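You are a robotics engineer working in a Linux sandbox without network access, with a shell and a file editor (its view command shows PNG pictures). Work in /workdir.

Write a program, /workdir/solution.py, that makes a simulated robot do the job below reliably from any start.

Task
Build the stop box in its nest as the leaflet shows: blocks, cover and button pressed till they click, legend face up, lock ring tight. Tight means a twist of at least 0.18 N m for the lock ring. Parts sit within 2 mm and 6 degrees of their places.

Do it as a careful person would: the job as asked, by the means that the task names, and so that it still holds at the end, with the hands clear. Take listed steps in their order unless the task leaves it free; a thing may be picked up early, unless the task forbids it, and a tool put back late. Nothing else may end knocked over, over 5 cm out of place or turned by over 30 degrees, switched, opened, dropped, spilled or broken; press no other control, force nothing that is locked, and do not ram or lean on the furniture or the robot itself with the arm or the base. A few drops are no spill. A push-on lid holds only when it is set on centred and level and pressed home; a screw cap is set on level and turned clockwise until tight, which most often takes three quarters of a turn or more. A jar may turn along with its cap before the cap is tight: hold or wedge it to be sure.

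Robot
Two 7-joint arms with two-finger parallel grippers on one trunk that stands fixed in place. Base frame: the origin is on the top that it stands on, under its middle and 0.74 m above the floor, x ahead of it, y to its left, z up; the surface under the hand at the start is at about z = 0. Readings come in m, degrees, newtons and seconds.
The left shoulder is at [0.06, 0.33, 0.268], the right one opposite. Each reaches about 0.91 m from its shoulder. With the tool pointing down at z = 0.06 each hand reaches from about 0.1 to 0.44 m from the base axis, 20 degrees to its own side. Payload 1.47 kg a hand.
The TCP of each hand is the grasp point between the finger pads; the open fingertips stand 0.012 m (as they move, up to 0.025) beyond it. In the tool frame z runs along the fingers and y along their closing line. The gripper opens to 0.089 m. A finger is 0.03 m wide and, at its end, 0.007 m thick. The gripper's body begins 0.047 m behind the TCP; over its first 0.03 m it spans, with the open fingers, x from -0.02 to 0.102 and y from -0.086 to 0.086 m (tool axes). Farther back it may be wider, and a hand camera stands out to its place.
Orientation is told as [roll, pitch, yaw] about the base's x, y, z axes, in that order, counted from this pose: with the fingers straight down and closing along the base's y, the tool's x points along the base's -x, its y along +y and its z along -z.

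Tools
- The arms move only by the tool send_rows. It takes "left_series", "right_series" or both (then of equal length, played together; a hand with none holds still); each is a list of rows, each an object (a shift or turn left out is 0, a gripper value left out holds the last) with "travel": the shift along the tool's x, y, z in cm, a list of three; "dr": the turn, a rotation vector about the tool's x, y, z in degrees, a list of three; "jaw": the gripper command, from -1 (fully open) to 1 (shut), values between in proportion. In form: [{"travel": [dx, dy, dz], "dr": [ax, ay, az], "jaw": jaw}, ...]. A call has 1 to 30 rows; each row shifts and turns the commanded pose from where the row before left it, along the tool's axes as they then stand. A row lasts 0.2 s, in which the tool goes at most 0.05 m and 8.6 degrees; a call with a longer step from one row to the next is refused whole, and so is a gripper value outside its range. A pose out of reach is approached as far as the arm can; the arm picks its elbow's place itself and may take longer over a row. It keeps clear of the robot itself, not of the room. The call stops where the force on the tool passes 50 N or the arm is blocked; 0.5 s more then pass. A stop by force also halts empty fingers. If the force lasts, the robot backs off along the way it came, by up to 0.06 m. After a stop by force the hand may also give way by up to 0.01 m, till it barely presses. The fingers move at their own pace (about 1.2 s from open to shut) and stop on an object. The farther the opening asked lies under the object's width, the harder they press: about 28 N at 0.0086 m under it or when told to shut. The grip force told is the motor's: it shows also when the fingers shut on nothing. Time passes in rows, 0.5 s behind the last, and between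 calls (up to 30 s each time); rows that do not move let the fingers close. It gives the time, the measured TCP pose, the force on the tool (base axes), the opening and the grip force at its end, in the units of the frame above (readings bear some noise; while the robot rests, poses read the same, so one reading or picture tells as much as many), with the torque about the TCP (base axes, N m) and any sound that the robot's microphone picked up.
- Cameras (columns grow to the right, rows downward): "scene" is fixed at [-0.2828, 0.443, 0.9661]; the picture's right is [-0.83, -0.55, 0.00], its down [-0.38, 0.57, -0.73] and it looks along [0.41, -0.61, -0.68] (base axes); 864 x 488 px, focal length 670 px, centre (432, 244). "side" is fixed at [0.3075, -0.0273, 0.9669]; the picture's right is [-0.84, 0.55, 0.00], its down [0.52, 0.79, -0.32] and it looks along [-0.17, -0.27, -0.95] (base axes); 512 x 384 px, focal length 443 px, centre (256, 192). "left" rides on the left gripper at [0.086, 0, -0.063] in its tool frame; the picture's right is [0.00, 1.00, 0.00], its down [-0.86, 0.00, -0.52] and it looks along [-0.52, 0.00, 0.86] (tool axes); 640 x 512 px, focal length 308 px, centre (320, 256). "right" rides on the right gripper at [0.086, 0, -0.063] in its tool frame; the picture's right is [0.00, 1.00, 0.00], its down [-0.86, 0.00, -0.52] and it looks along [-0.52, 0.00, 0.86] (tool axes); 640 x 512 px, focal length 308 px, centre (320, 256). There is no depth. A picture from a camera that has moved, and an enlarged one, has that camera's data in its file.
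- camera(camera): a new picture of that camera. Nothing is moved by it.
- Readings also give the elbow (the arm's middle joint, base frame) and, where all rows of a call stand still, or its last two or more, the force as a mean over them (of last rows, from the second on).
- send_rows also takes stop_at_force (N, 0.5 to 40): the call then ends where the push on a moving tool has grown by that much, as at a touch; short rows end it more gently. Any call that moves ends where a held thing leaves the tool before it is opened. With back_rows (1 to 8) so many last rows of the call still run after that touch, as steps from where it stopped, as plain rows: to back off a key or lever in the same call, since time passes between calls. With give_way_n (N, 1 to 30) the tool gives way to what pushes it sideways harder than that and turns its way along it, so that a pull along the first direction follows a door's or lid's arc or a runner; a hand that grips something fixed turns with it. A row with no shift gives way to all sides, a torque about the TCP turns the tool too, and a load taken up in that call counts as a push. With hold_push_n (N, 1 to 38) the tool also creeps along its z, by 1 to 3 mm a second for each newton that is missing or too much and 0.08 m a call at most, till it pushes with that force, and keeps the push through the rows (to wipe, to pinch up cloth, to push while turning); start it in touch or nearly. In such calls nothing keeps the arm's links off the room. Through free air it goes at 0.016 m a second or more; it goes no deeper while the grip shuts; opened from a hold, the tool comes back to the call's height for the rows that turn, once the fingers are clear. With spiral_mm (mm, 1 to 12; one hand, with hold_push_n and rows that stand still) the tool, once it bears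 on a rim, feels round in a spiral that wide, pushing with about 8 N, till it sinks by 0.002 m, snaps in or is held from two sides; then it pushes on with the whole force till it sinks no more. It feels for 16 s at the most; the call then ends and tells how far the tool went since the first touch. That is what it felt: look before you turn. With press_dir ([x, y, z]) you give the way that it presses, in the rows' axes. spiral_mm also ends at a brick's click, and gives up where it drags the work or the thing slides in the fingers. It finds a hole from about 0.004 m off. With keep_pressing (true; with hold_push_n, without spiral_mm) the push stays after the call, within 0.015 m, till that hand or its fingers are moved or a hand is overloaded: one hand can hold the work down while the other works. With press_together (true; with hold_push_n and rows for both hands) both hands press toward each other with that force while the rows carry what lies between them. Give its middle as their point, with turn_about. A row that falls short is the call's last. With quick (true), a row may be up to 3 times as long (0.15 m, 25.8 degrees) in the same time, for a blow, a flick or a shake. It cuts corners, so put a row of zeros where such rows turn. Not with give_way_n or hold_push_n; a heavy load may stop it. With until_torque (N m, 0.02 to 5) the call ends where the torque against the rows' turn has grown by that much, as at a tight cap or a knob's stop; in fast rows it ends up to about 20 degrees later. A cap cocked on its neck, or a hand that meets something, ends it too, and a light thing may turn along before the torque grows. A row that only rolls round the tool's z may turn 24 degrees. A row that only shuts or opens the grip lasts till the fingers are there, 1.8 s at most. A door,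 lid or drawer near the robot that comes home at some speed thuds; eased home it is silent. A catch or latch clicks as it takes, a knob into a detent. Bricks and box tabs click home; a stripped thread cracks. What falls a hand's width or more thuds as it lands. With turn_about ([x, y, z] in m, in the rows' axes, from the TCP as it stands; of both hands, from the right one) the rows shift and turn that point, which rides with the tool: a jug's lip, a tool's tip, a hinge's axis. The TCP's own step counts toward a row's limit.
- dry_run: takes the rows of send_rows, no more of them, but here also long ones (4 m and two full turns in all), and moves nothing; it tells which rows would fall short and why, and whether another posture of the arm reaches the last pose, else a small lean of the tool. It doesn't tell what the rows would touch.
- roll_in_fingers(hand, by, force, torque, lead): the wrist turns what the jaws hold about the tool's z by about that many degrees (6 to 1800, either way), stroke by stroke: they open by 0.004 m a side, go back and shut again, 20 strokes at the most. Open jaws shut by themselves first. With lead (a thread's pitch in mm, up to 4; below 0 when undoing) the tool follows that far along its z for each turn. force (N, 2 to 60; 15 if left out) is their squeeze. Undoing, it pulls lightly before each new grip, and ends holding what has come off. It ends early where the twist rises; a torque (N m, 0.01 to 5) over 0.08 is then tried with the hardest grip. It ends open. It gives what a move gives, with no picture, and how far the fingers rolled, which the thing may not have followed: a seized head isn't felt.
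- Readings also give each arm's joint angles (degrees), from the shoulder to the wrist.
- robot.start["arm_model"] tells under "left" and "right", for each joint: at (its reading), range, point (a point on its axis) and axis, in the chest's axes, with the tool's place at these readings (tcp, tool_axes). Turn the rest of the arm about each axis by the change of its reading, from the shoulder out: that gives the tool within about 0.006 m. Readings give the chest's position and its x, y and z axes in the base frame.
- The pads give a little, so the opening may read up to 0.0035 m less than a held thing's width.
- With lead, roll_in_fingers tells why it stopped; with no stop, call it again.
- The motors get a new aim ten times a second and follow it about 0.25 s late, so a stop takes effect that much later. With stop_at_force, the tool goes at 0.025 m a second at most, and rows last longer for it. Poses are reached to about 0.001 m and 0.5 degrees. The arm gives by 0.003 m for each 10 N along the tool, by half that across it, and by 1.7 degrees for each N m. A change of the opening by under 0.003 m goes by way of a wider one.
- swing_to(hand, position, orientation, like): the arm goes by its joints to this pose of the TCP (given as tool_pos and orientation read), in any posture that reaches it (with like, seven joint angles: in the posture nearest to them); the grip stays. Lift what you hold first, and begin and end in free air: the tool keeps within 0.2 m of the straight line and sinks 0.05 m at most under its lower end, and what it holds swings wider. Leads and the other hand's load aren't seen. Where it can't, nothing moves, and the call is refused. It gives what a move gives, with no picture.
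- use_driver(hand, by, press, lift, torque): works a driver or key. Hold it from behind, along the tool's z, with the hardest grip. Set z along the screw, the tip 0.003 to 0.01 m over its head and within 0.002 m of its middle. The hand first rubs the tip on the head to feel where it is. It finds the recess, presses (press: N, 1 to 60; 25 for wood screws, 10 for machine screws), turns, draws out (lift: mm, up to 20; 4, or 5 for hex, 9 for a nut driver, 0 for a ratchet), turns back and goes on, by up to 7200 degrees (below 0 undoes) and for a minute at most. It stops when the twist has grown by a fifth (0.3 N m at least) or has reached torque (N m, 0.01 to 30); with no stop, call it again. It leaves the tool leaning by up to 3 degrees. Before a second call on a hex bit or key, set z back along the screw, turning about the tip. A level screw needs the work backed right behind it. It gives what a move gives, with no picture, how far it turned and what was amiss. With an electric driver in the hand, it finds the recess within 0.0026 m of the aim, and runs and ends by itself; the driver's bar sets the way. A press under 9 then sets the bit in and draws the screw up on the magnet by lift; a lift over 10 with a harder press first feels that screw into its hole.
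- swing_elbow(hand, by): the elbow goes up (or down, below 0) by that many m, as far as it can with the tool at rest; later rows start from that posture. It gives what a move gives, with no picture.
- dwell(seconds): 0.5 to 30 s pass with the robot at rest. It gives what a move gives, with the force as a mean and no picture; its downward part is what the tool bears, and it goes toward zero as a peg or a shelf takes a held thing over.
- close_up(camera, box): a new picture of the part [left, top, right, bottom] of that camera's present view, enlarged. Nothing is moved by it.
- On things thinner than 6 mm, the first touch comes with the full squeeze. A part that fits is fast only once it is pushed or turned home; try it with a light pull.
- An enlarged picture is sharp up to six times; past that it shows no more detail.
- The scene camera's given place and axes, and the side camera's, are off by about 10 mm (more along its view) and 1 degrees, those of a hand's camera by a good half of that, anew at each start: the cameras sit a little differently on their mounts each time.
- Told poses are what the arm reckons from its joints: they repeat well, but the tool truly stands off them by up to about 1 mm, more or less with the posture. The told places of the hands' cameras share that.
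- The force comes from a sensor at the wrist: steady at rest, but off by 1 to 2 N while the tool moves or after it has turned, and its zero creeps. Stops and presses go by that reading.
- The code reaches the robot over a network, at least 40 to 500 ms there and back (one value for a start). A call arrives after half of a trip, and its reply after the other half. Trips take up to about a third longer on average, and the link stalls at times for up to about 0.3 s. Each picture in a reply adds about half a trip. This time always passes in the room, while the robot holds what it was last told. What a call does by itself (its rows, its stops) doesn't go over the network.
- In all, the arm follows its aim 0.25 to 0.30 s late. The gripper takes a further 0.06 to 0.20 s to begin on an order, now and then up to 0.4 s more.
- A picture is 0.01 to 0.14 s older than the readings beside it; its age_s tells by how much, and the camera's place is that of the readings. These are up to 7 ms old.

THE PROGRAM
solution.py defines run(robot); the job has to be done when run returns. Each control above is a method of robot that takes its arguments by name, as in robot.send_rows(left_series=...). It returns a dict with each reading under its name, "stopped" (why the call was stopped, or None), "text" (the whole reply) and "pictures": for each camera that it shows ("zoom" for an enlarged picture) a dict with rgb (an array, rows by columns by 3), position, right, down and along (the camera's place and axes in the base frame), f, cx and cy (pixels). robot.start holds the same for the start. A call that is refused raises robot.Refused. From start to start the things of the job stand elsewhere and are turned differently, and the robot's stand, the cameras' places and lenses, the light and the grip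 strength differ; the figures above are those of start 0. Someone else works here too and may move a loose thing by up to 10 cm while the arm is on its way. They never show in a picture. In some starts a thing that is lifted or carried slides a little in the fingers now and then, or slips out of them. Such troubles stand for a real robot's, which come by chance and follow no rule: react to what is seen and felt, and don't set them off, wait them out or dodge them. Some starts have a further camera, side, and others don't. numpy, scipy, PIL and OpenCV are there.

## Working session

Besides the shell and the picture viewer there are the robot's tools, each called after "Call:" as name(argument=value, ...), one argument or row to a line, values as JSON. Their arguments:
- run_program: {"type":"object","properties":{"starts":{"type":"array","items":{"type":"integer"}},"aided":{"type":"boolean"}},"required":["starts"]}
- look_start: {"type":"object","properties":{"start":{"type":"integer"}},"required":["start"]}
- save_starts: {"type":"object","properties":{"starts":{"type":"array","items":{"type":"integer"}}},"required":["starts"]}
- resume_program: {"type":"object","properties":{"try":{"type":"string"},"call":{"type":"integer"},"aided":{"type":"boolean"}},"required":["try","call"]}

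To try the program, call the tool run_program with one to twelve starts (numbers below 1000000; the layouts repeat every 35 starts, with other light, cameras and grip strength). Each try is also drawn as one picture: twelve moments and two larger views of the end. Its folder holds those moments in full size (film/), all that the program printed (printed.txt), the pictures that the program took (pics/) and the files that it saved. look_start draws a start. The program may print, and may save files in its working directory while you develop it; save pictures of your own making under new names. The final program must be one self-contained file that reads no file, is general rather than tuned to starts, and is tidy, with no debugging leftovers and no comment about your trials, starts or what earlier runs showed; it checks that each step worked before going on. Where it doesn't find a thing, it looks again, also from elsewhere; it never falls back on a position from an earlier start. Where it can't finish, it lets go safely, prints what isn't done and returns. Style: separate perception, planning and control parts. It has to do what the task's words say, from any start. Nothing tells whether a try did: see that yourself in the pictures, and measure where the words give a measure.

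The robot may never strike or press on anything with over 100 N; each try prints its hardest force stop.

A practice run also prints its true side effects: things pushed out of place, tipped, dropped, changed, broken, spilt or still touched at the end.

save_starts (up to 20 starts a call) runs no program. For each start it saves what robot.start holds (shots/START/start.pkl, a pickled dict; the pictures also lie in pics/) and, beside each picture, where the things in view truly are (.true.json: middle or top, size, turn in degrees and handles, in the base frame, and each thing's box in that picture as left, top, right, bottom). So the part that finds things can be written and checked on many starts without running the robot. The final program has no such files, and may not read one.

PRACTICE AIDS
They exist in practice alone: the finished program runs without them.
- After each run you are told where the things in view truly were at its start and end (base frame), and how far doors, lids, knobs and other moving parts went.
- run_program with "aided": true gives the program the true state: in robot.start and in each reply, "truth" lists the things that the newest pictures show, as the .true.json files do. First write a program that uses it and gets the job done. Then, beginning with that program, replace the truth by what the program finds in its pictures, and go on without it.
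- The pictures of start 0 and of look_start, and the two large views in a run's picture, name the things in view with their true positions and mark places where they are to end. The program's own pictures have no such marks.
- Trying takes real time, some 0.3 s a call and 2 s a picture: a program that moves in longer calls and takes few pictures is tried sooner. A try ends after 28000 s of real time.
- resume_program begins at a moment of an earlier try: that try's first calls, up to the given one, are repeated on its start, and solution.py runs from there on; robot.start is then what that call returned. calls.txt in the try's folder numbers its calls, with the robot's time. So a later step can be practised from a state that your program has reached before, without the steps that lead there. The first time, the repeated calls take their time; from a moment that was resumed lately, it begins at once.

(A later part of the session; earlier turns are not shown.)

```bash
cd /workdir; cat src/10_shapes.py src/20_view.py src/25_kinds.py
```

```text
# ======================================================================================
# Shapes of the parts and of the hand
# ======================================================================================

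class Solid:
    """A union of convex pieces that tells which of its edges an eye sees.

    Blank pieces hide edges but have none of their own. Marks are further edges, each a closed or
    open line of points with the direction that it faces. A bore is given by its two rims.
    """

    def __init__(self, pieces, blanks=(), marks=(), bore=(), creases=False, spacing=1.5):
        self.pieces = list(pieces) + list(blanks)
        self.bore = bore
        self.corners = np.vstack(self.pieces)
        self.middle = (self.corners.min(0) + self.corners.max(0)) / 2
        self.radius = np.linalg.norm(self.corners - self.middle, axis=1).max()
        hulls = [ConvexHull(piece) for piece in self.pieces]
        self.planes = [np.unique(hull.equations.round(6), axis=0) for hull in hulls]
        lines = [line for hull in hulls[:len(pieces)] for line in self._hull_edges(hull, creases)]
        for points, facing in marks:
            points = np.asarray(points, float)
            lines += [(a, b, facing, facing, True) for a, b in zip(points, points[1:])]
        samples = []
        for a, b, left, right, sharp in lines:
            length = np.linalg.norm(b - a)
            count = int(round(length / spacing + 0.2))
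            samples += [np.r_[a + (b - a) * (i + 0.5) / count, (b - a) / length, left, right, sharp]
                        for i in range(count)]
        self.samples = np.array(samples).reshape(-1, 13)

    @staticmethod
    def _hull_edges(hull, creases):
        for face, neighbours in enumerate(hull.neighbors):
            for other in neighbours[neighbours > face]:
                left, right = hull.equations[[face, other], :3]
                if left @ right < 0.9999:
                    a, b = hull.points[np.intersect1d(hull.simplices[face], hull.simplices[other])]
                    yield a, b, left, right, creases and left @ right < 0.6

    @cached_property
    def cloud(self):
        """Points that fill the solid."""
        points = [self.corners]
        for piece, planes in zip(self.pieces, self.planes):
            steps = [slice(low + 0.1, high - 0.1, 1j * (2 + (high - low) // 5))
                     for low, high in zip(piece.min(0), piece.max(0))]
            grid = np.mgrid[tuple(steps)].reshape(3, -1).T
            points.append(grid[(grid @ planes[:, :3].T + planes[:, 3]).max(1) < 0])
        return np.vstack(points)

    def crossed(self, points, eye):
        """For each line of sight: whether the solid lies before the point, and whether behind it."""
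        before, behind = np.zeros((2, len(points)), bool)
        for planes in self.planes:
            height = points @ planes[:, :3].T + planes[:, 3] + 0.05
            slope = (eye - points) @ planes[:, :3].T + 1e-12
            reach = -height / slope
            enter = np.where(slope < 0, reach, -np.inf).max(1)
            leave = np.where(slope > 0, reach, np.inf).min(1)
            before |= (enter < leave) & (leave > 0)
            behind |= (enter < leave) & (leave <= 0)
        return before, behind

    def edges(self, eye):
        """Points on the visible edges, their directions, their outward normals, which are outline."""
        points, along, left, right = (self.samples[:, i:i + 3] for i in (0, 3, 6, 9))
        sight = eye - points
        sight /= np.linalg.norm(sight, axis=1, keepdims=True)
        faces = np.stack([(left * sight).sum(1), (right * sight).sum(1)])
        contour = faces.prod(0) < 0
        chosen = np.flatnonzero(contour | (faces.min(0) > 0.15) & (self.samples[:, 12] > 0))
        before, behind = self.crossed(points[chosen], eye)
        chosen, behind = chosen[~before], behind[~before]
        return points[chosen], along[chosen], (left + right)[chosen], contour[chosen] & ~behind


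UP = (0, 0, 1)


def circle(radius, height):
    points = lathe((radius, height))
    return np.vstack([points, points[:1]])


def along_x(points):
    return moved(turn(y=90), points)


def rim_marks():
    """The edges of the base's rim: the inner ones, and the outer ones as seen from across the base."""
    marks = []
    for wall in (turn(z=angle) for angle in (0, 90, 180, 270)):
        for ends in ((-28, -13), (13, 28)):
            marks.append((moved(wall, [(31.15, y, 36) for y in ends]), UP))
            marks.append((moved(wall, [(34.15, y, 36) for y in ends]), moved(wall, (-0.93, 0, -0.37))))
    return marks


def slot_marks():
    """The sides of the slot, on both faces of its wall and across the rim."""
    marks = []
    for y in (-10, 10):
        marks += [([(31, y, 20), (31, y, 35)], (-1, 0, 0)), ([(34, y, 20), (34, y, 35)], (1, 0, 0)),
                  ([(31, y, 36), (34, y, 36)], UP)]
    return marks


# Each part stands on z = 0 of its own frame. The base's frame lies on the table under its middle,
# with x toward the slot; the gland's lies under its groove, with x toward its nose.
BLOCK = Solid([box((-6.05, 6.05), (-17.1, 17.1), (0, 40.4), 1.1)], blanks=[box((-2.5, 2.5), (-4, 4), (39, 44))])
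GLAND = Solid([box((-4.7, -1.7), (-13.1, 13.1), (0, 20.7)), box((1.7, 4.7), (-13.1, 13.1), (0, 20.7)),
               along_x(lathe((11.65, 4.7), (11.65, 21), sides=6) @ turn(z=30)[:3, :3]) + (0, 0, 10.1),
               along_x(lathe((8.7, 21), (8.7, 26), (3.7, 29.2), sides=32)) + (0, 0, 10.1)],
              blanks=[box((-1.8, 1.8), (-9.7, 9.7), (0, 20.7))], creases=True)
COVER = Solid([box((-34.15, 34.15), (-34.15, 34.15), (5.2, 33.4), 1.5),
               lathe((11.1, 33.4), (11.1, 45.6), (10.1, 47), sides=32)],
              blanks=[lathe((5, 47), (5, 61), sides=12)])
LEGEND = Solid([lathe((28.7, 0), (29.25, 0.55), (29.25, 2.35), (28.7, 2.9), sides=72)],
               bore=(circle(11.3, 0), circle(11.3, 2.9)))
RING = Solid([lathe((16.1, 0), (16.1, 10))], marks=[(circle(12.4, 10), UP), (circle(12.4, 0), (0, 0, -1))],
             bore=(circle(10, 0), circle(10, 10)), creases=True)
BUTTON = Solid([lathe((20.2, 12.5), (20.2, 21.5), (15, 26.5), (8, 27.7), (2, 28), sides=64),
                lathe((10.4, 0), (10.4, 12.5), sides=32)])
WALLS = [moved(turn(z=angle), box((31, 34.5), (-34.5, 34.5), (6, 36))) for angle in (0, 90, 180, 270)]
NEST = Solid([box((-55.35, 55.35), (-55.35, 55.35), (0, 6))],
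             blanks=[*WALLS, box((-40, 40), (-40, 40), (6, 16))], spacing=3)
STAND = Solid([], blanks=[box((-28, 28), (-28, 28), (0, 7)), lathe((16, 7), (16, 16), sides=12),
                          lathe((11, 16), (11, 22), sides=12)])
RIM = Solid([], blanks=[box((-30, 30), (-30, 30), (6, 7))], marks=rim_marks(), spacing=2)
SLOT = Solid([], blanks=[box((-30, 30), (-30, 30), (6, 7))], marks=slot_marks(), spacing=1)
TRUNK = Solid([], blanks=[lathe((50, 0), (50, 62), sides=24), box((-60, 78), (-26, 26), (100, 127)),
                          lathe((20, 0), (20, 600), sides=12)])

FULL_GAP = 88.7
CAMERA_MOUNT = shift(86, 0, -63) @ turn(y=-31.16) @ turn(z=90)


def fingertip(gap):
    """How far the fingertips stand beyond the TCP: they swing on links of 55 mm."""
    return np.sqrt(55 ** 2 - (35.47 - (FULL_GAP - gap) / 2) ** 2) - 31.04


def fingers(gap):
    """The two fingers in the tool's frame."""
    tip, inner = fingertip(gap), gap / 2
    one = [box((-14.5, 14.5), (inner, inner + 6), (tip - 37, tip)),
           box((-16, 16), (inner + 5, inner + 12), (tip - 45, tip - 16)),
           box((-18, 18), (inner + 3, inner + 24), (tip - 80, tip - 38))]
    return Solid([], blanks=one + [piece * (1, -1, 1) for piece in one])

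# ======================================================================================
# Perception: pictures, and fitting shapes to their edges
# ======================================================================================

BRIGHTNESS = np.full((1, 3), 0.577, np.float32)
HUE = np.array([(1, -1, 0), (0.5, 0.5, -1), (0.12, 0.12, 0.12)], np.float32)


TABLE, RED, GREEN, YELLOW, GREY, WHITE, SHADE, OTHER, HIDDEN, DARK = range(10)


def tints(picture):
    """How bright each pixel is, how pale (against green) and how warm, as logarithms."""
    red, green, blue = np.moveaxis(np.log(picture + 8), -1, 0)
    return green, red + blue - 2 * green, red - blue


def commonest(first, second):
    counts, firsts, seconds = np.histogram2d(first, second, 120, ((-0.8, 0.4), (-0.6, 0.6)))
    row, column = np.unravel_index(ndimage.gaussian_filter(counts, 2).argmax(), counts.shape)
    return firsts[row:row + 2].mean(), seconds[column:column + 2].mean()


class Camera:
    """What has been learnt of a hand's camera: how it sits on the hand, and how it shows colours."""

    def __init__(self):
        self.mount = CAMERA_MOUNT
        self.calibrated = False
        self.table_tint = self.contrast = None

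    def learn_colours(self, views):
        """Notes the tint of the green table, and how far that is from the tint of white things."""
        bright, pale, warm = tints(np.vstack([view.smooth[::2, ::2].reshape(-1, 3) for view in views]))
        brightest = bright + pale / 2 > np.percentile(bright + pale / 2, 93)
        white = commonest(pale[brightest], warm[brightest])
        greenish = (pale < white[0] - 0.09) & (np.abs(warm - white[1]) < 0.15)
        self.table_tint = commonest(pale[greenish], warm[greenish])
        self.contrast = np.clip(white[0] - self.table_tint[0], 0.12, 0.3)

    def colour_classes(self, picture, shadow_width):
        """Names each pixel's colour, relative to the table around it: that undoes wide shadows."""
        bright, pale, warm = tints(picture)
        pale, warm = (pale - self.table_tint[0]) / self.contrast, (warm - self.table_tint[1]) / self.contrast
        likely = (np.abs(pale + 0.45) < 0.95) & (np.abs(warm) < 0.55)
        bright = bright - (np.median(bright[likely]) if likely.any() else bright.mean())
        weight = ndimage.uniform_filter(likely + 0.005, shadow_width)
        bright, pale, warm = (layer - ndimage.uniform_filter(layer * likely, shadow_width) / weight
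                              for layer in (bright, pale, warm))
        grey = (np.abs(pale - 1.4) < 0.85) & (np.abs(warm - 0.3) < 1)
        table = (np.abs(pale) < 0.9) & (np.abs(warm) < 0.7)
        tests = {RED: (pale > 1.6) & (warm > 1.6), GREEN: (pale < -0.8) & (np.abs(warm) < -0.6 * pale),
                 YELLOW: (pale < 1.2) & (warm > np.clip(1.15 - 2 * bright, 0.8, 2.2)),
                 WHITE: grey & (bright > 0.2), DARK: grey & (bright < -0.15) & (warm < 0.33), GREY: grey,
                 SHADE: table & (bright < -0.27), TABLE: table}
        return np.select(list(tests.values()), list(tests), OTHER).astype(np.uint8)


class View:
    """A picture from a hand's camera, with the pose of the tool and the gap of the fingers."""

    def __init__(self, picture, tool, gap, camera):
        self.rgb = np.asarray(picture["rgb"])
        self.smooth = cv2.GaussianBlur(self.rgb.astype(np.float32), (0, 0), 1.0)
        self.size = np.array(self.rgb.shape[1::-1])
        self.focal = picture["f"]
        self.centre = np.array([picture["cx"], picture["cy"]]) - 0.5
        self.tool, self.gap, self.camera = tool, gap, camera
        self.fingers = fingers(gap)

    @property
    def pose(self):
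        return self.tool @ self.camera.mount

    def pixels(self, in_camera):
        return self.centre + self.focal * in_camera[..., :2] / np.maximum(in_camera[..., 2:], 1.0)

    def project(self, points):
        return self.pixels(moved(inverse(self.pose), points))

    def on_level(self, pixels, height):
        """Where the lines of sight through pixels meet a level plane."""
        flat = (np.asarray(pixels, float) - self.centre) / self.focal
        rays = np.concatenate([flat, np.ones_like(flat[..., :1])], -1) @ self.pose[:3, :3].T
        return self.pose[:3, 3] + rays * (height - self.pose[2, 3]) / np.minimum(rays[..., 2:], -1e-6)

    def scale(self, point):
        """Pixels to a millimetre at a point."""
        return self.focal / max(moved(inverse(self.pose), point)[2], 1.0)

    def inside(self, pixels, margin=3):
        return ((pixels >= margin) & (pixels < self.size - margin)).all(-1)

    @cached_property
    def colours(self):
        colours = self.camera.colour_classes(self.smooth, int(60 * self.focal / self.pose[2, 3]))
        colours[grown(self.silhouette(self.fingers, self.tool), 12)] = HIDDEN
        return colours

    def silhouette(self, solid, pose, corner=(0, 0), size=None, zoom=1.0):
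        """The pixels that a solid covers, in the whole picture or in a window of it."""
        place = inverse(self.pose) @ pose

        def filled(*pieces):
            mask = np.zeros((self.size if size is None else size)[::-1], np.uint8)
            for piece in pieces:
                pixels = np.round((self.pixels(moved(place, piece)) * zoom - corner) * 16).astype(np.int32)
                cv2.fillConvexPoly(mask, cv2.convexHull(pixels), 1, cv2.LINE_8, 4)
            return mask > 0

        mask = filled(*solid.pieces)
        return mask & ~(filled(solid.bore[0]) & filled(solid.bore[1])) if solid.bore else mask

    def edges(self, solid, pose, screens=()):
        """The edges of a solid that this view shows. Screens are (solid, pose) pairs that hide what is well behind."""
        eye = self.pose[:3, 3]
        points, along, outward, outline = solid.edges(moved(inverse(pose), eye))
        world = moved(pose, points)
        pixels = self.project(world)
        seen = self.inside(pixels)
        for screen, place, give in [(self.fingers, self.tool, 0), *((*screen, 0.02) for screen in screens)]:
            back = inverse(place)
            seen &= ~screen.crossed(moved(back, world + give * (eye - world)), moved(back, eye))[0]
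        step = self.project(moved(pose, points + 0.1 * along)) - pixels
        normals = step[:, ::-1] * (1, -1) / (np.linalg.norm(step, axis=1, keepdims=True) + 1e-9)
        away = self.project(moved(pose, points + 0.1 * outward)) - pixels
        normals *= np.where((normals * away).sum(1) < 0, -1, 1)[:, None]
        return Edges(points[seen], pixels[seen], normals[seen], outline[seen], seen.mean() if len(seen) else 0)


@dataclass
class Edges:
    points: np.ndarray
    pixels: np.ndarray
    normals: np.ndarray
    outline: np.ndarray
    share_seen: float


def grown(mask, pixels):
    return cv2.distanceTransform((~mask).view(np.uint8), cv2.DIST_L2, 3) <= pixels


def closed(mask, pixels):
    return ~grown(~grown(mask, pixels), pixels)


def sample(image, pixels):
    flat = pixels.reshape(len(pixels), -1, 2).astype(np.float32)
    values = cv2.remap(image, flat[..., 0], flat[..., 1], cv2.INTER_LINEAR, borderMode=cv2.BORDER_REPLICATE)
    return values.reshape(pixels.shape[:-1] + image.shape[2:])


def edge_strengths(view, edges, offsets, channels):
    """The change of colour across each edge, at these offsets along its normal."""
    steps = np.r_[offsets[0] - 1, offsets[0] - 0.5, offsets, offsets[-1] + 0.5, offsets[-1] + 1]
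    across = edges.normals[:, None, None] * steps[:, None, None]
    beside = edges.normals[:, None, None, ::-1] * (1, -1) * np.array([-2.0, 0, 2])[:, None]
    profile = sample(view.smooth, edges.pixels[:, None, None] + across + beside).mean(2) @ channels.T
    return np.linalg.norm(profile[:, 4:] - profile[:, :-4], axis=2)


def find_edges(view, edges, reach, channels):
    """The offset of the clearest edge within reach pixels of each expected one, and whether there is one."""
    offsets = np.arange(-np.ceil(reach) - 1, np.ceil(reach) + 1.1, 0.5)
    strength = edge_strengths(view, edges, offsets, channels)
    peak = (strength[:, 1:-1] >= strength[:, :-2]) & (strength[:, 1:-1] >= strength[:, 2:])
    best = (peak * strength[:, 1:-1] * np.exp(-(offsets[1:-1] / (reach + 1)) ** 2)).argmax(1)
    rows = np.arange(len(best))
    before, top, after = (strength[rows, best + i] for i in range(3))
    fraction = np.clip(0.5 * (before - after) / (before - 2 * top + after - 1e-9), -0.5, 0.5)
    return offsets[best + 1] + 0.5 * fraction, peak[rows, best] & (top > 4)


@dataclass
class Sight:
    """A solid in a view; place gives its pose in the camera's frame from the unknowns of a fit."""
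    view: View
    solid: Solid
    place: object
    channels: np.ndarray
    screens: tuple = ()
    slack: float = 0.12


def fit_edges(sights, spread, reaches, start=None):
    """Finds the unknowns that lay the solids' edges on those of the pictures.

    spread is how far each unknown is expected from zero, reaches how far (mm) edges are sought in each
    round. Returns the unknowns and, for each sight, the share of its edges that were met.
    """
    spread = np.asarray(spread, float)
    unknowns = np.zeros(len(spread)) if start is None else np.array(start, float)

    def measure(sight, reach):
        pose = sight.view.pose @ sight.place(unknowns)
        edges = sight.view.edges(sight.solid, pose, sight.screens)
        if len(edges.points) < 8:
            return None
        scale = sight.view.scale(moved(pose, sight.solid.middle))
        offsets, found = find_edges(sight.view, edges, reach * scale, sight.channels)
        return sight, edges, offsets, found, scale

    for reach in reaches:
        slopes, misses = [np.zeros((0, len(spread)))], [np.zeros(0)]
        for sight, edges, offsets, found, scale in filter(None, (measure(sight, reach) for sight in sights)):
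            tolerance = max(reach * scale / 3, sight.slack * scale, 0.5)
            nudged = [sight.view.pixels(moved(sight.place(unknowns + nudge), edges.points)) - edges.pixels
                      for nudge in 0.01 * np.eye(len(spread))]
            slopes.append((nudged * edges.normals).sum(2).T[found] / 0.01 / tolerance)
            misses.append(offsets[found] / tolerance)
        slopes, misses, step = np.vstack(slopes), np.concatenate(misses), np.zeros(len(spread))
        for _ in range(15):
            weighted = slopes.T * 0.25 / (1 + (misses - slopes @ step) ** 2)
            step = np.linalg.solve(weighted @ slopes + np.diag(spread ** -2.0),
                                   weighted @ misses - unknowns / spread ** 2)
        unknowns = unknowns + step
    shares = []
    for sight in sights:
        target = measure(sight, 0.6)
        shares.append(np.mean(target[3] & (np.abs(target[2]) < 0.35 * target[4] + 0.5)) if target else 0.0)
    return unknowns, shares


# ======================================================================================
# The things of the job
# ======================================================================================

@dataclass
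class Grip:
    """How a part is held to fit it: where the fingertips go and to which side the camera stands, in its frame."""
    tips: tuple
    side: float
    width: float

    @property
    def tool(self):
        return hand_at(*self.tips, self.side) @ shift(z=-fingertip(self.width))


@dataclass
class Faces:
    """Two opposite faces by which a part can be moved. Their frame lies midway, with y from one to the other."""
    frame: np.ndarray
    width: float
    size: tuple

    @cached_property
    def points(self):
        x, z = np.mgrid[-0.45:0.45:7j, -0.45:0.45:7j].reshape(2, -1)
        return moved(self.frame, np.c_[x * self.size[0], 0 * x, z * self.size[1]])


def diameters(height, width, size):
    return [Faces(shift(z=height) @ turn(z=angle), width, size) for angle in range(0, 180, 15)]


@dataclass(eq=False)
class Kind:
    """A kind of thing: how it looks and how it is held."""
    name: str
    solid: Solid
    colours: tuple = ()  # the main one first
    channels: np.ndarray = None
    period: int = 0  # the least turn about its z axis that leaves its shape the same; 0 for a round one
    grips: tuple = ()
    faces: tuple = ()
    flip: np.ndarray = None  # a half turn that leaves its outline about the same
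    rolls: tuple = (np.eye(4),)  # other turns that hardly change its outline
    marks: tuple = ()  # points that look dark and tell its sides apart, the ways they face, and the marks' width
    lettered: bool = False
    thin: bool = False
    steady: float = 6  # the lean from which it safely settles upright
    supports: tuple = (0,)  # the heights at which it may be laid out
    weight: float = 0.1  # N

    def period_at(self, pose):
        """The least turn on the table that leaves it the same as it lies."""
        return self.period if abs(pose[2, 2]) > 0.999 else 360

    def alike(self, pose):
        """The poses in which it fills the same space."""
        return [pose @ turn(z=angle) for angle in range(0, 360, self.period or 15)]

    def turn_between(self, first, second):
        """The angle between two poses, leaving out turns that do not change its outline."""
        return min(angle_between(first, pose) for side in (second, second @ self.flip) for pose in self.alike(side))


@dataclass(eq=False)
class Thing:
    kind: Kind
    pose: np.ndarray
    exact: bool = False  # whether the pose was measured from several sides

    @property
    def middle(self):
        return moved(self.pose, self.kind.solid.middle)

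    @property
    def cloud(self):
        return moved(self.pose, self.kind.solid.cloud)

    def contains(self, point):
        local = np.r_[moved(inverse(self.pose), point), 1]
        return any((planes @ local).max() < 0 for planes in self.kind.solid.planes)


def flip_at(height):
    return shift(z=2 * height) @ turn(x=180)


def spots(xs, ys, z, facing=UP):
    points = np.array([(x, y, z) for x in xs for y in ys], float)
    return points, np.tile(facing, (len(points), 1))


def round_spots(radius, height):
    points = lathe((radius, height), sides=16)
    return points, points * (1, 1, 0) / radius + (0, 0, 0.3)


def marks(width, *groups):
    return *(np.vstack(column) for column in zip(*groups)), width


BLOCK_TRAITS = dict(
    grips=[Grip((7, 0, 31), 0, 34)],
    faces=[Faces(shift(z=20), 34, (12, 40)), Faces(shift(z=20) @ turn(z=90), 12, (34, 40)),
           Faces(shift(z=22) @ turn(x=90), 43, (5, 8))],
    flip=flip_at(20.2),
    marks=marks(0, spots((-1, 1), (-2, 2), 44), *(spots([2.5 * way], (-2, 0, 2), 42, (way, 0, 0)) for way in (1, -1)),
                *(spots((-1.2, 0, 1.2), [4 * way], 42, (0, way, 0)) for way in (1, -1))))
KINDS = {kind.name: kind for kind in (
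    Kind("nest", NEST, (WHITE, GREY, DARK), HUE, 90, weight=0.7),
    Kind("stand", STAND, (DARK,), weight=0),
    Kind("rim", RIM, channels=BRIGHTNESS),
    Kind("slot", SLOT, channels=BRIGHTNESS),
    Kind("red block", BLOCK, (RED,), HUE, 180, **BLOCK_TRAITS),
    Kind("green block", BLOCK, (GREEN,), HUE, 180, **BLOCK_TRAITS),
    Kind("gland", GLAND, (DARK, GREY, SHADE), BRIGHTNESS, 360,
         grips=[Grip((8.5, 0, 10.5), side, 26.2) for side in (180, 0)],
         faces=[Faces(shift(z=10.3), 26, (9, 20)), Faces(shift(8, 0, 10.3) @ turn(x=90), 20.5, (25, 11)),
                Faces(shift(12.2, 0, 10.1) @ turn(z=90), 33.8, (7, 7))],
         rolls=[shift(z=10.25) @ turn(x=angle) @ shift(z=-10.25) for angle in range(0, 180, 15)],
         flip=flip_at(10.25), marks=marks(1.5, spots((-1.9, 1.9), range(-8, 9, 2), 0, (0, 0, -1)))),
    Kind("cover", COVER, (YELLOW,), HUE, 90, weight=0.55, steady=36,
         grips=[Grip((0, 0, 14), 0, 68)], faces=[Faces(shift(z=20) @ turn(z=angle), 68, (40, 26)) for angle in (0, 90)],
         flip=flip_at(19.3), marks=marks(0, round_spots(11.1, 41))),
    Kind("legend", LEGEND, (YELLOW,), HUE, 0,
         grips=[Grip((0, 0, -1.5), 0, 58)], faces=diameters(1.5, 58, (6, 3)), flip=flip_at(1.45), supports=(16, 0),
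         lettered=True, thin=True, steady=78,
         marks=marks(1.5, spots(np.arange(-15.5, 15, 2), (20.5, 22), 2.9),
                     spots(np.arange(-8.5, 10, 2), (-21.5, -18.5), 2.9))),
    Kind("ring", RING, (DARK, GREY, SHADE), BRIGHTNESS, 0,
         grips=[Grip((0, 0, 3), 0, 32.8)], faces=diameters(5, 32.8, (5, 10)), flip=flip_at(5)),
    Kind("button", BUTTON, (RED,), HUE, 0,
         grips=[Grip((0, 0, 10), 0, 39.6)], faces=diameters(17, 39.6, (5, 9)),
         flip=flip_at(17.5), marks=marks(11, spots((-2, 2), (-2, 2), 0, (0, 0, -1)))))}
```

```bash
cd /workdir; cat src/30_find.py src/35_room.py src/36_measure.py src/37_locate.py
```

```text
# ======================================================================================
# Perception: finding things by their colour and outline
# ======================================================================================

LEAST_MATCH = 0.52


def overlap(view, kind, pose):
    """How well a thing's silhouette agrees with the patch of its colour, from 0 to 1; None if hidden."""
    middle = moved(pose, kind.solid.middle)
    scale, pixel = view.scale(middle), view.project(middle)
    if not view.inside(pixel):
        return None
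    half = int(1.5 * scale * kind.solid.radius) + 5
    corner = pixel.astype(int) - half
    colours = cv2.warpAffine(view.colours, np.c_[np.eye(2), -corner], (2 * half, 2 * half),
                             flags=cv2.INTER_NEAREST, borderValue=HIDDEN)
    shape = view.silhouette(kind.solid, pose, corner, colours.shape)
    seen, own = shape & (colours != HIDDEN), np.any([colours == colour for colour in kind.colours], axis=0)
    if seen.sum() < 0.7 * shape.sum():
        return None
    return (own & seen).sum() / (seen | own & grown(shape, 2 + 0.25 * half)).sum()


def match(views, kind, pose):
    """The mean overlap in the views that show the place. Of several views two must; one may disagree."""
    overlaps = sorted(share for share in (overlap(view, kind, pose) for view in views) if share is not None)
    overlaps = overlaps[len(overlaps) > 2:]
    return sum(overlaps) / max(len(overlaps), min(len(views), 2))


def patches(view, kind):
    """The middles of the patches of a kind's colour that have a fitting size and lie on the table."""
    count, patch, boxes, middles = cv2.connectedComponentsWithStats(np.isin(view.colours, kind.colours).view(np.uint8))
    for index in np.flatnonzero(boxes[1:, 4] > 25) + 1:
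        across = 2 * kind.solid.radius * view.scale(view.on_level(middles[index], 10))
        if 0.3 < boxes[index, 2:4].max() / across < 1.5:
            left, top, width, height = boxes[index, :4]
            window = np.s_[max(top - 8, 0):top + height + 8, max(left - 8, 0):left + width + 8]
            own = patch[window] == index
            if np.mean(np.isin(view.colours[window][grown(own, 7) & ~grown(own, 3)], (TABLE, SHADE))) > 0.3:
                yield middles[index]


def settle(views, kind, pose):
    """Turns and shifts a thing on the table to where it matches the views best."""
    def altered(x, y, angle):
        middle = moved(pose, kind.solid.middle)
        return shift(*middle + (x, y, 0)) @ turn(z=angle) @ shift(*-middle) @ pose

    period = kind.period_at(pose)
    best, pose = max(((match(views, kind, altered(0, 0, angle)), altered(0, 0, angle))
                      for angle in np.arange(0, period or 1, 15)), key=SCORE)
    for step in (4, 2, 1):
        steps = step * np.diag([1, 1, 3])[:3 if period else 2]
        for _ in range(6):
            score, nearby = max(((match(views, kind, altered(*move)), altered(*move)) for move in (*steps, *-steps)),
                                key=SCORE)
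            if score <= best:
                break
            best, pose = score, nearby
    return best, pose


def candidates(views, kind):
    """Each place where a thing of this kind may lie, with its match."""
    for support in kind.supports:
        tried, rest = [], shift(z=support)
        middle = moved(rest, kind.solid.middle)
        for view in views:
            for pixel in patches(view, kind):
                place = view.on_level(pixel, middle[2])
                pose = shift(*place - middle) @ rest
                if all(np.linalg.norm(place - other) > 12 for other in tried) and match(views, kind, pose) > 0.15:
                    tried.append(place)
                    score, pose = settle(views, kind, pose)
                    if score > LEAST_MATCH:
                        yield score, Thing(kind, pose)


def find_things(views, wanted, known=()):
    """The best matches for a list of kinds, each at a place of its own, away from the known things."""
    def together(first, second):
        return apart(first.middle, second.middle) < 22

    places = []
    for score, thing in sorted((pair for kind in dict.fromkeys(wanted) for pair in candidates(views, kind)),
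                               key=SCORE, reverse=True):
        if not any(together(thing, other) for other in known):
            place = next((place for place in places if any(together(thing, other) for _, other in place.values())), {})
            if not place:
                places.append(place)
            thing.score = score  #D
            place.setdefault(thing.kind, (score, thing))
    scores = np.array([[place.get(kind, [0])[0] for place in places] for kind in wanted])
    return [places[column][wanted[row]][1] for row, column in zip(*linear_sum_assignment(-scores ** 2))
            if scores[row, column]]


class Room:
    """What stands on the table besides the job's things: the space that no picture has shown to be empty."""
    CELL, LEVEL, TALLEST, WALL = 8, 12, 300, 600

    def __init__(self, views, things):
        self.cells = np.moveaxis(np.mgrid[-160:800:self.CELL, -880:600:self.CELL], 0, -1).astype(float)
        self.heights = np.full(self.cells.shape[:2], self.TALLEST)
        for view in views:
            self.carve(view, self.clear_pixels(view, things))
        if views:
            beyond = (self.cells[..., 0] > 520) | (self.cells[..., 1] < -650)  # where no hand has been
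            self.heights[beyond & (self.heights == self.TALLEST)] = self.WALL
        lowest = ndimage.minimum_filter(self.heights, 3)
        layers = [np.insert(self.cells[(lowest <= level) & (level <= self.heights)], 2, level, axis=1)
                  for level in range(self.LEVEL, self.WALL + 1, self.LEVEL)]
        self.cloud = np.vstack([TRUNK.cloud, *layers])  # of its surface only
        self.core = ndimage.minimum_filter(self.heights, 7) * bool(views)

    def cell(self, points):
        index = np.round((points[..., :2] - self.cells[0, 0]) / self.CELL).astype(int)
        return tuple(np.clip(index, 0, np.subtract(self.heights.shape, 1)).T)

    def height_at(self, point):
        return self.heights[self.cell(point)]

    def buries(self, points):
        """Whether any of the points lies deep inside something that is higher than the parts."""
        return np.any(self.core[self.cell(points)] > np.maximum(points[..., 2], 100))

    def forget(self, thing):
        """Clears the bump that a part left in the map while it was not known."""
        if self.height_at(thing.middle) > 0:
            reach = thing.kind.solid.radius + 15
            self.cloud = self.cloud[np.linalg.norm((self.cloud - thing.middle) * (1, 1, 0.4), axis=1) > reach]

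    @staticmethod
    def clear_pixels(view, things):
        """Where a view shows the table with its white tape, or a known thing with its shadow."""
        scale = view.focal / view.pose[2, 3]
        clear = ~closed(view.colours != TABLE, 4)
        for thing in things:
            clear |= grown(view.silhouette(thing.kind.solid, thing.pose), 8 * scale)
        clear |= closed(clear, 18 * scale) & np.isin(view.colours, (WHITE, GREY, DARK))
        return closed(clear, 6 * scale) & (view.colours != HIDDEN)

    def carve(self, view, clear):
        for level in range(0, self.TALLEST, self.LEVEL):
            pixels = view.project(np.insert(self.cells, 2, level, axis=2)).round().astype(int)
            empty = view.inside(pixels) & (self.heights > level)
            empty[empty] = clear[pixels[empty][:, 1], pixels[empty][:, 0]]
            self.heights[empty] = level


# ======================================================================================
# Perception: exact poses from close views
# ======================================================================================

def calibrate(camera, nest, near, far):
    """Finds how the camera sits on the hand, from views of the nest with the hand turned both ways.

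    Returns the pose of the nest, with x toward the slot of the base, and the share of edges met.
    """
    def mount(values):
        return CAMERA_MOUNT @ motion(values[:6])

    def plate(values):
        return nest @ shift(*values[6:8]) @ turn(z=values[8])

    def base(values):
        return plate(values) @ shift(*values[9:11]) @ turn(z=values[11])

    def sights(views, solid, place, channels, **options):
        return [Sight(view, solid, lambda values, tool=view.tool: inverse(tool @ mount(values)) @ place(values),
                      channels, **options) for view in views]

    spread, values = (5, 5, 8, 0.5, 0.5, 0.5, 15, 15, 5, 0.5, 0.5, 0.5), None
    outlines = sights(near, NEST, plate, HUE) + sights(far, NEST, plate, HUE, slack=2.0)
    for reach in (15, 12, 10, 8, 6, 4, 3, 2, 1.2, 1, 0.7, 0.5, 0.5):
        rims = sights(near, RIM, base, BRIGHTNESS) if reach < 1.5 else []
        values, shares = fit_edges(outlines + rims, spread, [reach], values)
        camera.mount = mount(values)

    def slot_edges(pose):
        seen = [(view, view.edges(SLOT, pose)) for view in near]
        return sum(np.minimum(edge_strengths(view, edges, np.arange(-2, 2.1, 0.5), BRIGHTNESS).max(1), 15).sum()
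                   for view, edges in seen if len(edges.points))

    side = max((turn(z=angle) for angle in (0, 90, 180, 270)), key=lambda side: slot_edges(base(values) @ side))
    camera.debug = values, sorted(slot_edges(base(values) @ turn(z=a)) for a in (0, 90, 180, 270))  #D
    return plate(values) @ side, np.mean(shares[:len(near)])


FIXED = 0.01


def table_spread(kind, pose):
    """How far a fit may move a thing that lies on the table."""
    return 2, 2, FIXED, FIXED, FIXED, 6 if kind.period_at(pose) else FIXED


def fit_pose(view, kind, pose, spread, reaches, frame=None, screens=()):
    """Moves a thing till its edges fit a view; returns the share of them that were met, and its pose.

    spread is how far it is expected to shift along the axes of a frame and to turn about them.
    """
    frame = shift(*moved(pose, kind.solid.middle)) if frame is None else frame
    back, rest = inverse(view.pose) @ frame, inverse(frame) @ pose
    sight = Sight(view, kind.solid, lambda values: back @ motion(values) @ rest, kind.channels, screens)
    values, shares = fit_edges([sight], spread, reaches)
    note("fit", kind.name, values, round(shares[0], 2))  #D
    return shares[0], frame @ motion(values) @ rest


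def edge_contrasts(view, thing, shifts, step, screens=()):
    """For each shift of a thing and each point of its edges: the change of colour over a step (mm) to both sides."""
    edges = view.edges(thing.kind.solid, thing.pose, screens)
    if not len(edges.points):
        return np.zeros((len(shifts), 1))
    pixels = view.project(moved(thing.pose, edges.points) + shifts[:, None])
    across = step * view.scale(thing.middle) * edges.normals
    change = sample(view.smooth, pixels + across) - sample(view.smooth, pixels - across)
    return np.sqrt(np.minimum(np.linalg.norm(change @ thing.kind.channels.T, axis=2), 50))


def level_shifts(reach, count):
    return np.mgrid[-reach:reach:count * 1j, -reach:reach:count * 1j, :1].reshape(3, -1).T


def snap_to_edges(view, kind, pose):
    """Shifts and turns a thing on the table to where its edges meet the strongest ones of the picture."""
    middle, shifts, options = moved(pose, kind.solid.middle), level_shifts(9, 19), []
    for angle in range(0, kind.period_at(pose) or 1, 5):
        turned = shift(*middle) @ turn(z=angle) @ shift(*-middle) @ pose
        scores = edge_contrasts(view, Thing(kind, turned), shifts, 0.7).mean(1)
        options.append((scores.max(), shift(*shifts[scores.argmax()]) @ turned))
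    return max(options, key=SCORE)[1]


def measure_on_table(view, thing):
    """The exact pose of a thing that lies about where it was last seen, or None if it does not."""
    kind = thing.kind
    score, pose = settle([view], kind, thing.pose)
    note("settle", kind.name, round(score, 2), pose[:2, 3] - thing.pose[:2, 3])  #D
    if score < LEAST_MATCH:
        return None
    share, pose = fit_pose(view, kind, snap_to_edges(view, kind, pose), table_spread(kind, pose), (1.5, 1, 0.7, 0.5))
    return pose if share > 0.4 else None


def measure_in_hand(view, kind, held):
    """The pose of a held part in the tool's frame; it may have slid and swung between the pads."""
    pads = view.tool @ shift(z=fingertip(view.gap) - 6)
    share, pose = 0, None
    for across, along, swing, reaches in ((0.1, 1, 0.25, (1.5,)), (0.2, 4, 1, (5, 3, 2)), (6, 8, 10, (8, 6, 4, 3, 2))):
        if share < 0.85:
            spread = across, 0.3, along, 0.25, swing, 0.25
            fit = fit_pose(view, kind, view.tool @ held, spread, (*reaches, 1.2, 0.7, 0.4), pads)
            share, pose = fit if fit[0] > share + 0.1 else (share, pose)
    return inverse(view.tool) @ pose if share > 0.35 else None


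def measure_box(view, nest, landmarks, things):
    """The pose of the box, which has a little play in its nest, from the edges of its landmarks.

    The landmarks, and the things that may hide them, are given as they stand when the box is centred.
    """
    shifts = level_shifts(3.3, 23)
    contrasts = np.hstack([edge_contrasts(view, mark, shifts, 0.4, screens(things, mark)) for mark in landmarks])
    start = shift(*shifts[np.argmax(contrasts.mean(1) - 0.03 * (shifts ** 2).sum(1))]) @ nest

    def box(values):
        return start @ shift(*values[:2]) @ turn(z=values[2])

    def place(mark, values):
        return inverse(view.pose) @ box(values) @ inverse(nest) @ mark.pose

    sights = [Sight(view, mark.kind.solid, partial(place, mark), mark.kind.channels, screens(things, mark))
              for mark in landmarks]
    values, shares = fit_edges(sights, (0.6, 0.6, 0.6), (0.8, 0.6, 0.4))
    note("box", view.tool[:3, :3].T @ (box(values) - nest)[:3, 3], "yaw %.1f" % values[2], np.array(shares))  #D
    return box(values) if max(shares) > 0.45 else nest


def screens(things, but):
    """The solids that may hide a thing."""
    return [(thing.kind.solid, thing.pose) for thing in things
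            if thing.kind is not but.kind or distance(thing.pose, but.pose) > 8]


def is_at(thing, pose, proud=5):
    """Whether a part is at a place, or at most so proud of it, as nearly as pictures tell."""
    offset, period = inverse(pose) @ thing.pose, thing.kind.period
    return np.hypot(*offset[:2, 3]) < 3.5 and -5 < offset[2, 3] < max(proud, 5) and lean(offset) < 6 \
        and not (period and abs(wrap(heading(offset), period)) > 6)


def fit_on_seat(view, thing, things):
    spread = (1.5, 1.5, 0.4 if thing.kind.thin else 2, FIXED, FIXED, 2 if thing.kind.period else FIXED)
    return fit_pose(view, thing.kind, thing.pose, spread, (2, 1.2, 0.7, 0.4), screens=screens(things, thing))


def sits_there(view, thing, things):
    """Whether a view shows a part at its place among other things, with any lettering on top."""
    share, pose = fit_on_seat(view, thing, things)
    blank = thing.kind.lettered and read_marks([view], thing.kind, pose)[0] < -0.22
    return share > 0.45 and not blank and is_at(Thing(thing.kind, pose), thing.pose)


def lettering_turn(view, thing, things):
    """How far a seated part's lettering is turned from where it should be; None if the view does not show it."""
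    seen, pose = read_marks([view], thing.kind, fit_on_seat(view, thing, things)[1])
    note("lettering", seen, heading(pose))  #D
    return heading(inverse(thing.pose) @ pose) if seen > 0.1 else None


# ======================================================================================
# Perception: parts that have fallen or been moved, and may lie any way up
# ======================================================================================

def evidence(view, kind, known):
    """The pixels of a kind's colour: those of no known thing, the others, and how the rest speaks against it."""
    coloured, (covered, taken) = view.colours == kind.colours[0], np.zeros((2, *view.colours.shape), bool)
    for thing in known:
        if view.inside(view.project(thing.middle), -200):
            shape = grown(view.silhouette(thing.kind.solid, thing.pose), 2.5 * view.scale(thing.middle))
            covered |= shape
            if thing.kind.colours[:1] == kind.colours[:1]:
                taken |= shape
    own = coloured & ~taken
    if GREY in kind.colours:
        own |= (view.colours == GREY) & ~covered & grown(ndimage.binary_opening(own), 5 * view.focal / view.pose[2, 3])
    unsure = covered | np.isin(view.colours, (*kind.colours, SHADE, DARK))
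    return own, coloured & taken, np.where(own | coloured | (view.colours == HIDDEN), 0, np.where(unsure, 0.4, 1))


def strays(views, kind, known):
    """Points at which two or more views show a patch of a kind's colour, each with how plainly they do."""
    masks, radius = [evidence(view, kind, known)[0] for view in views], kind.solid.radius
    fills = [ndimage.uniform_filter(mask * np.float32(1), int(1.5 * radius * view.focal / view.pose[2, 3]))
             for view, mask in zip(views, masks)]
    for view, mask in zip(views, masks):
        _, _, boxes, middles = cv2.connectedComponentsWithStats(closed(mask, 2).view(np.uint8))
        for (_, _, width, height, area), pixel in zip(boxes[1:], middles[1:]):
            points = np.array([view.on_level(pixel, level) for level in range(3, 110, 4)])
            across = 2 * radius * view.scale(points[0])
            if 0.25 < max(width, height) / across < 2 and area > max(0.025 * across ** 2, 15):
                agreed = sum((sample(fill, other.project(points)[None])[0] * other.inside(other.project(points))
                              for other, fill in zip(views, fills) if other is not view), np.zeros(len(points)))
                if agreed.max() > 0.06:
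                    yield agreed.max() * min(area / across ** 2, 0.25), points[agreed.argmax()]


class Cutout:
    """A small copy of the evidence that a view gives round a point."""
    RADIUS, SIZE = 22, 80

    def __init__(self, view, kind, point, known):
        self.view, self.kind = view, kind
        self.zoom = self.RADIUS / (view.scale(point) * kind.solid.radius)
        self.corner = view.project(point) * self.zoom - self.SIZE / 2
        window = np.c_[self.zoom * np.eye(2), -self.corner]
        self.own, self.taken, self.against = (
            cv2.warpAffine(ndimage.uniform_filter(layer.astype(np.float32), 3), window, (self.SIZE, self.SIZE))
            for layer in evidence(view, kind, known))
        grid, middle = np.mgrid[:self.SIZE, :self.SIZE][::-1].T.swapaxes(0, 1), np.full(2, self.SIZE / 2)
        for _ in range(6):
            near = self.own * (np.linalg.norm(grid - middle, axis=2) < 1.2 * self.RADIUS)
            middle = (np.tensordot(near, grid) + middle) / (near.sum() + 1)
        self.own, self.middle = near, (middle + self.corner) / self.zoom

    def overlap(self, pose):
        shape = self.view.silhouette(self.kind.solid, pose, self.corner, self.own.shape, self.zoom)
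        taken = self.taken[shape].sum()
        return (self.own[shape].sum() + 0.45 * taken) / (self.own.sum() + taken + self.against[shape].sum() + 20)


def crossing(cutouts, near):
    """The point nearest to the lines of sight through the middles of the patches."""
    weights, target = 0.01 * np.eye(3), 0.01 * np.asarray(near)
    for cutout in cutouts:
        eye = cutout.view.pose[:3, 3]
        ray = cutout.view.on_level(cutout.middle, 0) - eye
        across = np.eye(3) - np.outer(ray, ray) / (ray @ ray)
        weights, target = weights + across, target + across @ eye
    return np.linalg.solve(weights, target)


def attitudes(kind):
    """Turns that bring a shape into every attitude, about 16 degrees apart."""
    for index in range(80 if kind.period else 160):
        leant = turn(z=137.5 * index) @ turn(y=np.degrees(np.arccos(1 - (index + 0.5) / 80)))
        yield from (leant @ turn(z=spin) for spin in range(0, kind.period or 1, 15))


def outline_poses(views, kind, point, known):
    """The few poses whose silhouettes agree best with the views, and a function that rates a pose by that."""
    for _ in range(2):
        cutouts = [Cutout(view, kind, point, known) for view in views]
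        point = crossing(cutouts, point)
    centre = shift(*kind.solid.cloud[len(kind.solid.corners):].mean(0))

    def rate(pose):
        return np.mean([cutout.overlap(pose) for cutout in cutouts])

    def climb(pose):
        best = rate(pose)
        for step in (3, 1.5, 0.7):
            for move in np.tile(np.vstack([np.eye(6), -np.eye(6)]) * step * (1, 1, 1, 3, 3, 3), (3, 1)):
                nearby = pose @ centre @ motion(move) @ inverse(centre)
                score = rate(nearby)
                best, pose = (score, nearby) if score > best else (best, pose)
        return pose

    starts, poses = [], [shift(*point) @ turned @ inverse(centre) for turned in attitudes(kind)]
    for pose in sorted(poses, key=rate, reverse=True):
        if len(starts) < 8 and not any(kind.turn_between(pose, other) < 25 for other in starts):
            starts.append(pose)
    return sorted(map(climb, starts), key=rate, reverse=True)[:3], rate


def fit_in_views(views, kind, pose, screens, free):
    """Fits a thing to the edges of several views, free in all directions or only on the table."""
    middle = moved(pose, kind.solid.middle)
    frame = pose @ shift(*kind.solid.middle) if free else shift(*middle)
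    spread = (2, 2, 2, 6, 6, 6 if kind.period else FIXED) if free else table_spread(kind, pose)

    def place(values):
        return frame @ motion(values) @ inverse(frame) @ pose

    sights = [Sight(view, kind.solid, lambda values, back=inverse(view.pose): back @ place(values), kind.channels,
                    screens, slack=0.3) for view in views]
    values, shares = fit_edges(sights, spread, (2.5, 2, 1.5, 1, 0.7))
    return np.mean(shares), place(values)


def laid_flat(kind, pose):
    """The nearest pose that lies on the table with one of its axes straight up."""
    axis = pose[:3, np.abs(pose[2, :3]).argmax()]
    righting = np.eye(4)
    righting[:3, :3] = Rotation.align_vectors([UP], [axis * np.sign(axis[2])])[0].as_matrix()
    middle = moved(pose, kind.solid.middle)
    pose = shift(*middle) @ righting @ shift(*-middle) @ pose
    return stood(pose) if lean(pose) < 1 else shift(z=-moved(pose, kind.solid.corners)[:, 2].min()) @ pose


def perches(seat):
    """Poses of a part that has dropped onto its seat, or hangs level or askew on what stands there."""
    askew = [turn(x=x, y=y) for x, y in ((18, 0), (-18, 0), (0, 18), (0, -18))]
    return [seat, shift(z=7) @ seat, shift(z=14) @ seat] + [shift(z=10) @ seat @ turned for turned in askew]


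def darkness(view, width):
    """How much each pixel looks like part of a dark mark that many pixels wide; with no width, like black plastic."""
    if not width:
        return np.select([view.colours == colour for colour in (DARK, GREY, SHADE)], [1, 0.7, 0.4]).astype(np.float32)
    depth = ndimage.black_tophat(np.log(view.smooth.max(2) + 8), int(1.5 * width) + 3)
    return np.minimum(ndimage.maximum_filter(depth, 4) / 0.4, 1)


def marks_seen(views, kind, poses):
    """For each pose, how dark the views are where its marks would show; 0 if they would be hidden."""
    points, normals, width = kind.marks
    totals = np.zeros(len(poses))
    for view in views:
        dark = darkness(view, width * view.scale(poses[0][:3, 3]))
        for index, pose in enumerate(poses):
            eye = moved(inverse(pose), view.pose[:3, 3])
            sight = (eye - points) / np.linalg.norm(eye - points, axis=1, keepdims=True)
            seen = ((sight * normals).sum(1) > 0.2) & ~kind.solid.crossed(points, eye)[0]
            totals[index] += np.mean(seen * (sample(dark, view.project(moved(pose, points))[None])[0] - 0.4))
    return totals / len(views)


def read_marks(views, kind, pose):
    """How plainly the views show a part's marks, and its pose with any lettering turned as they show it."""
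    turned = [pose @ turn(z=angle) for angle in range(360 if kind.lettered else 1)]
    seen = marks_seen(views, kind, turned)
    best = ndimage.gaussian_filter1d(seen, 3, mode="wrap").argmax()
    note("   marks %.2f lean %.0f" % (seen.max(), lean(pose)))  #D
    return seen.max(), turned[best]


def hangs_free(thing, known):
    """Whether a thing would touch neither the table nor a known thing."""
    gaps = cKDTree(np.vstack([other.cloud for other in known])).query(thing.cloud)[0]
    return min(thing.cloud[:, 2].min(), gaps.min()) > 6


def locate(views, kind, point, known, guesses):
    """How well several close views show a part at about a point, from 0 to 2, and that part.

    guesses are poses that it may have; a part without marks is taken to be the same way up as in the first.
    """
    if len(views) < 2:
        return 0, None
    point = max(strays(views, kind, known), default=(0, point),
                key=lambda stray: stray[0] / (20 + apart(stray[1], point)))[1]
    poses, rate = outline_poses(views, kind, point, known)
    hiding = [(thing.kind.solid, thing.pose) for thing in known]

    def fitted(pose, free=True):
        share, pose = fit_in_views(views, kind, pose, hiding, free)
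        sunk = max(-1.5 - moved(pose, kind.solid.corners)[:, 2].min(), 0)
        twin = any(other.kind is kind and other.contains(moved(pose, kind.solid.middle)) for other in known)
        note("   option share %.2f iou %.2f sunk %.1f lean %.0f" % (share, rate(pose), sunk, lean(pose)))  #D
        return share + rate(pose) - 0.05 * sunk - twin, pose

    def with_marks(score, pose):
        if not kind.marks:
            return pose[:3, 2] @ guesses[0][:3, 2], pose
        seen, pose = read_marks(views, kind, pose)
        return score + 1.2 * seen, pose

    def best_fit(starts, free):
        """The best fit from some starts, and its pose turned the way up that the marks tell."""
        best = max((fitted(pose, free) for pose in starts), key=SCORE)
        best = max(best, fitted(best[1], free), key=SCORE)
        flipped = fitted(best[1] @ kind.flip if free else laid_flat(kind, best[1] @ kind.flip), free)
        return max(best[0], flipped[0]), max(with_marks(*best), with_marks(*flipped), key=SCORE)[1]

    starts = [*(pose @ roll for pose in poses for roll in kind.rolls), *guesses]
    score, pose = best_fit(starts, free=True)
    flat_score, flat = best_fit([laid_flat(kind, start) for start in (pose, *starts[::3])], free=False)
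    note("locate", kind.name, "%.2f flat %.2f" % (score, flat_score), moved(pose, kind.solid.middle), "lean %.1f %.1f" % (lean(pose), lean(flat)))  #D
    if flat_score > score - (0.3 if kind.turn_between(flat, pose) < 20 else 0.05):
        return max(score, flat_score), Thing(kind, flat, exact=lean(flat) > 1)
    thing = Thing(kind, pose, exact=True)
    return score - 0.3 * hangs_free(thing, known), thing
```

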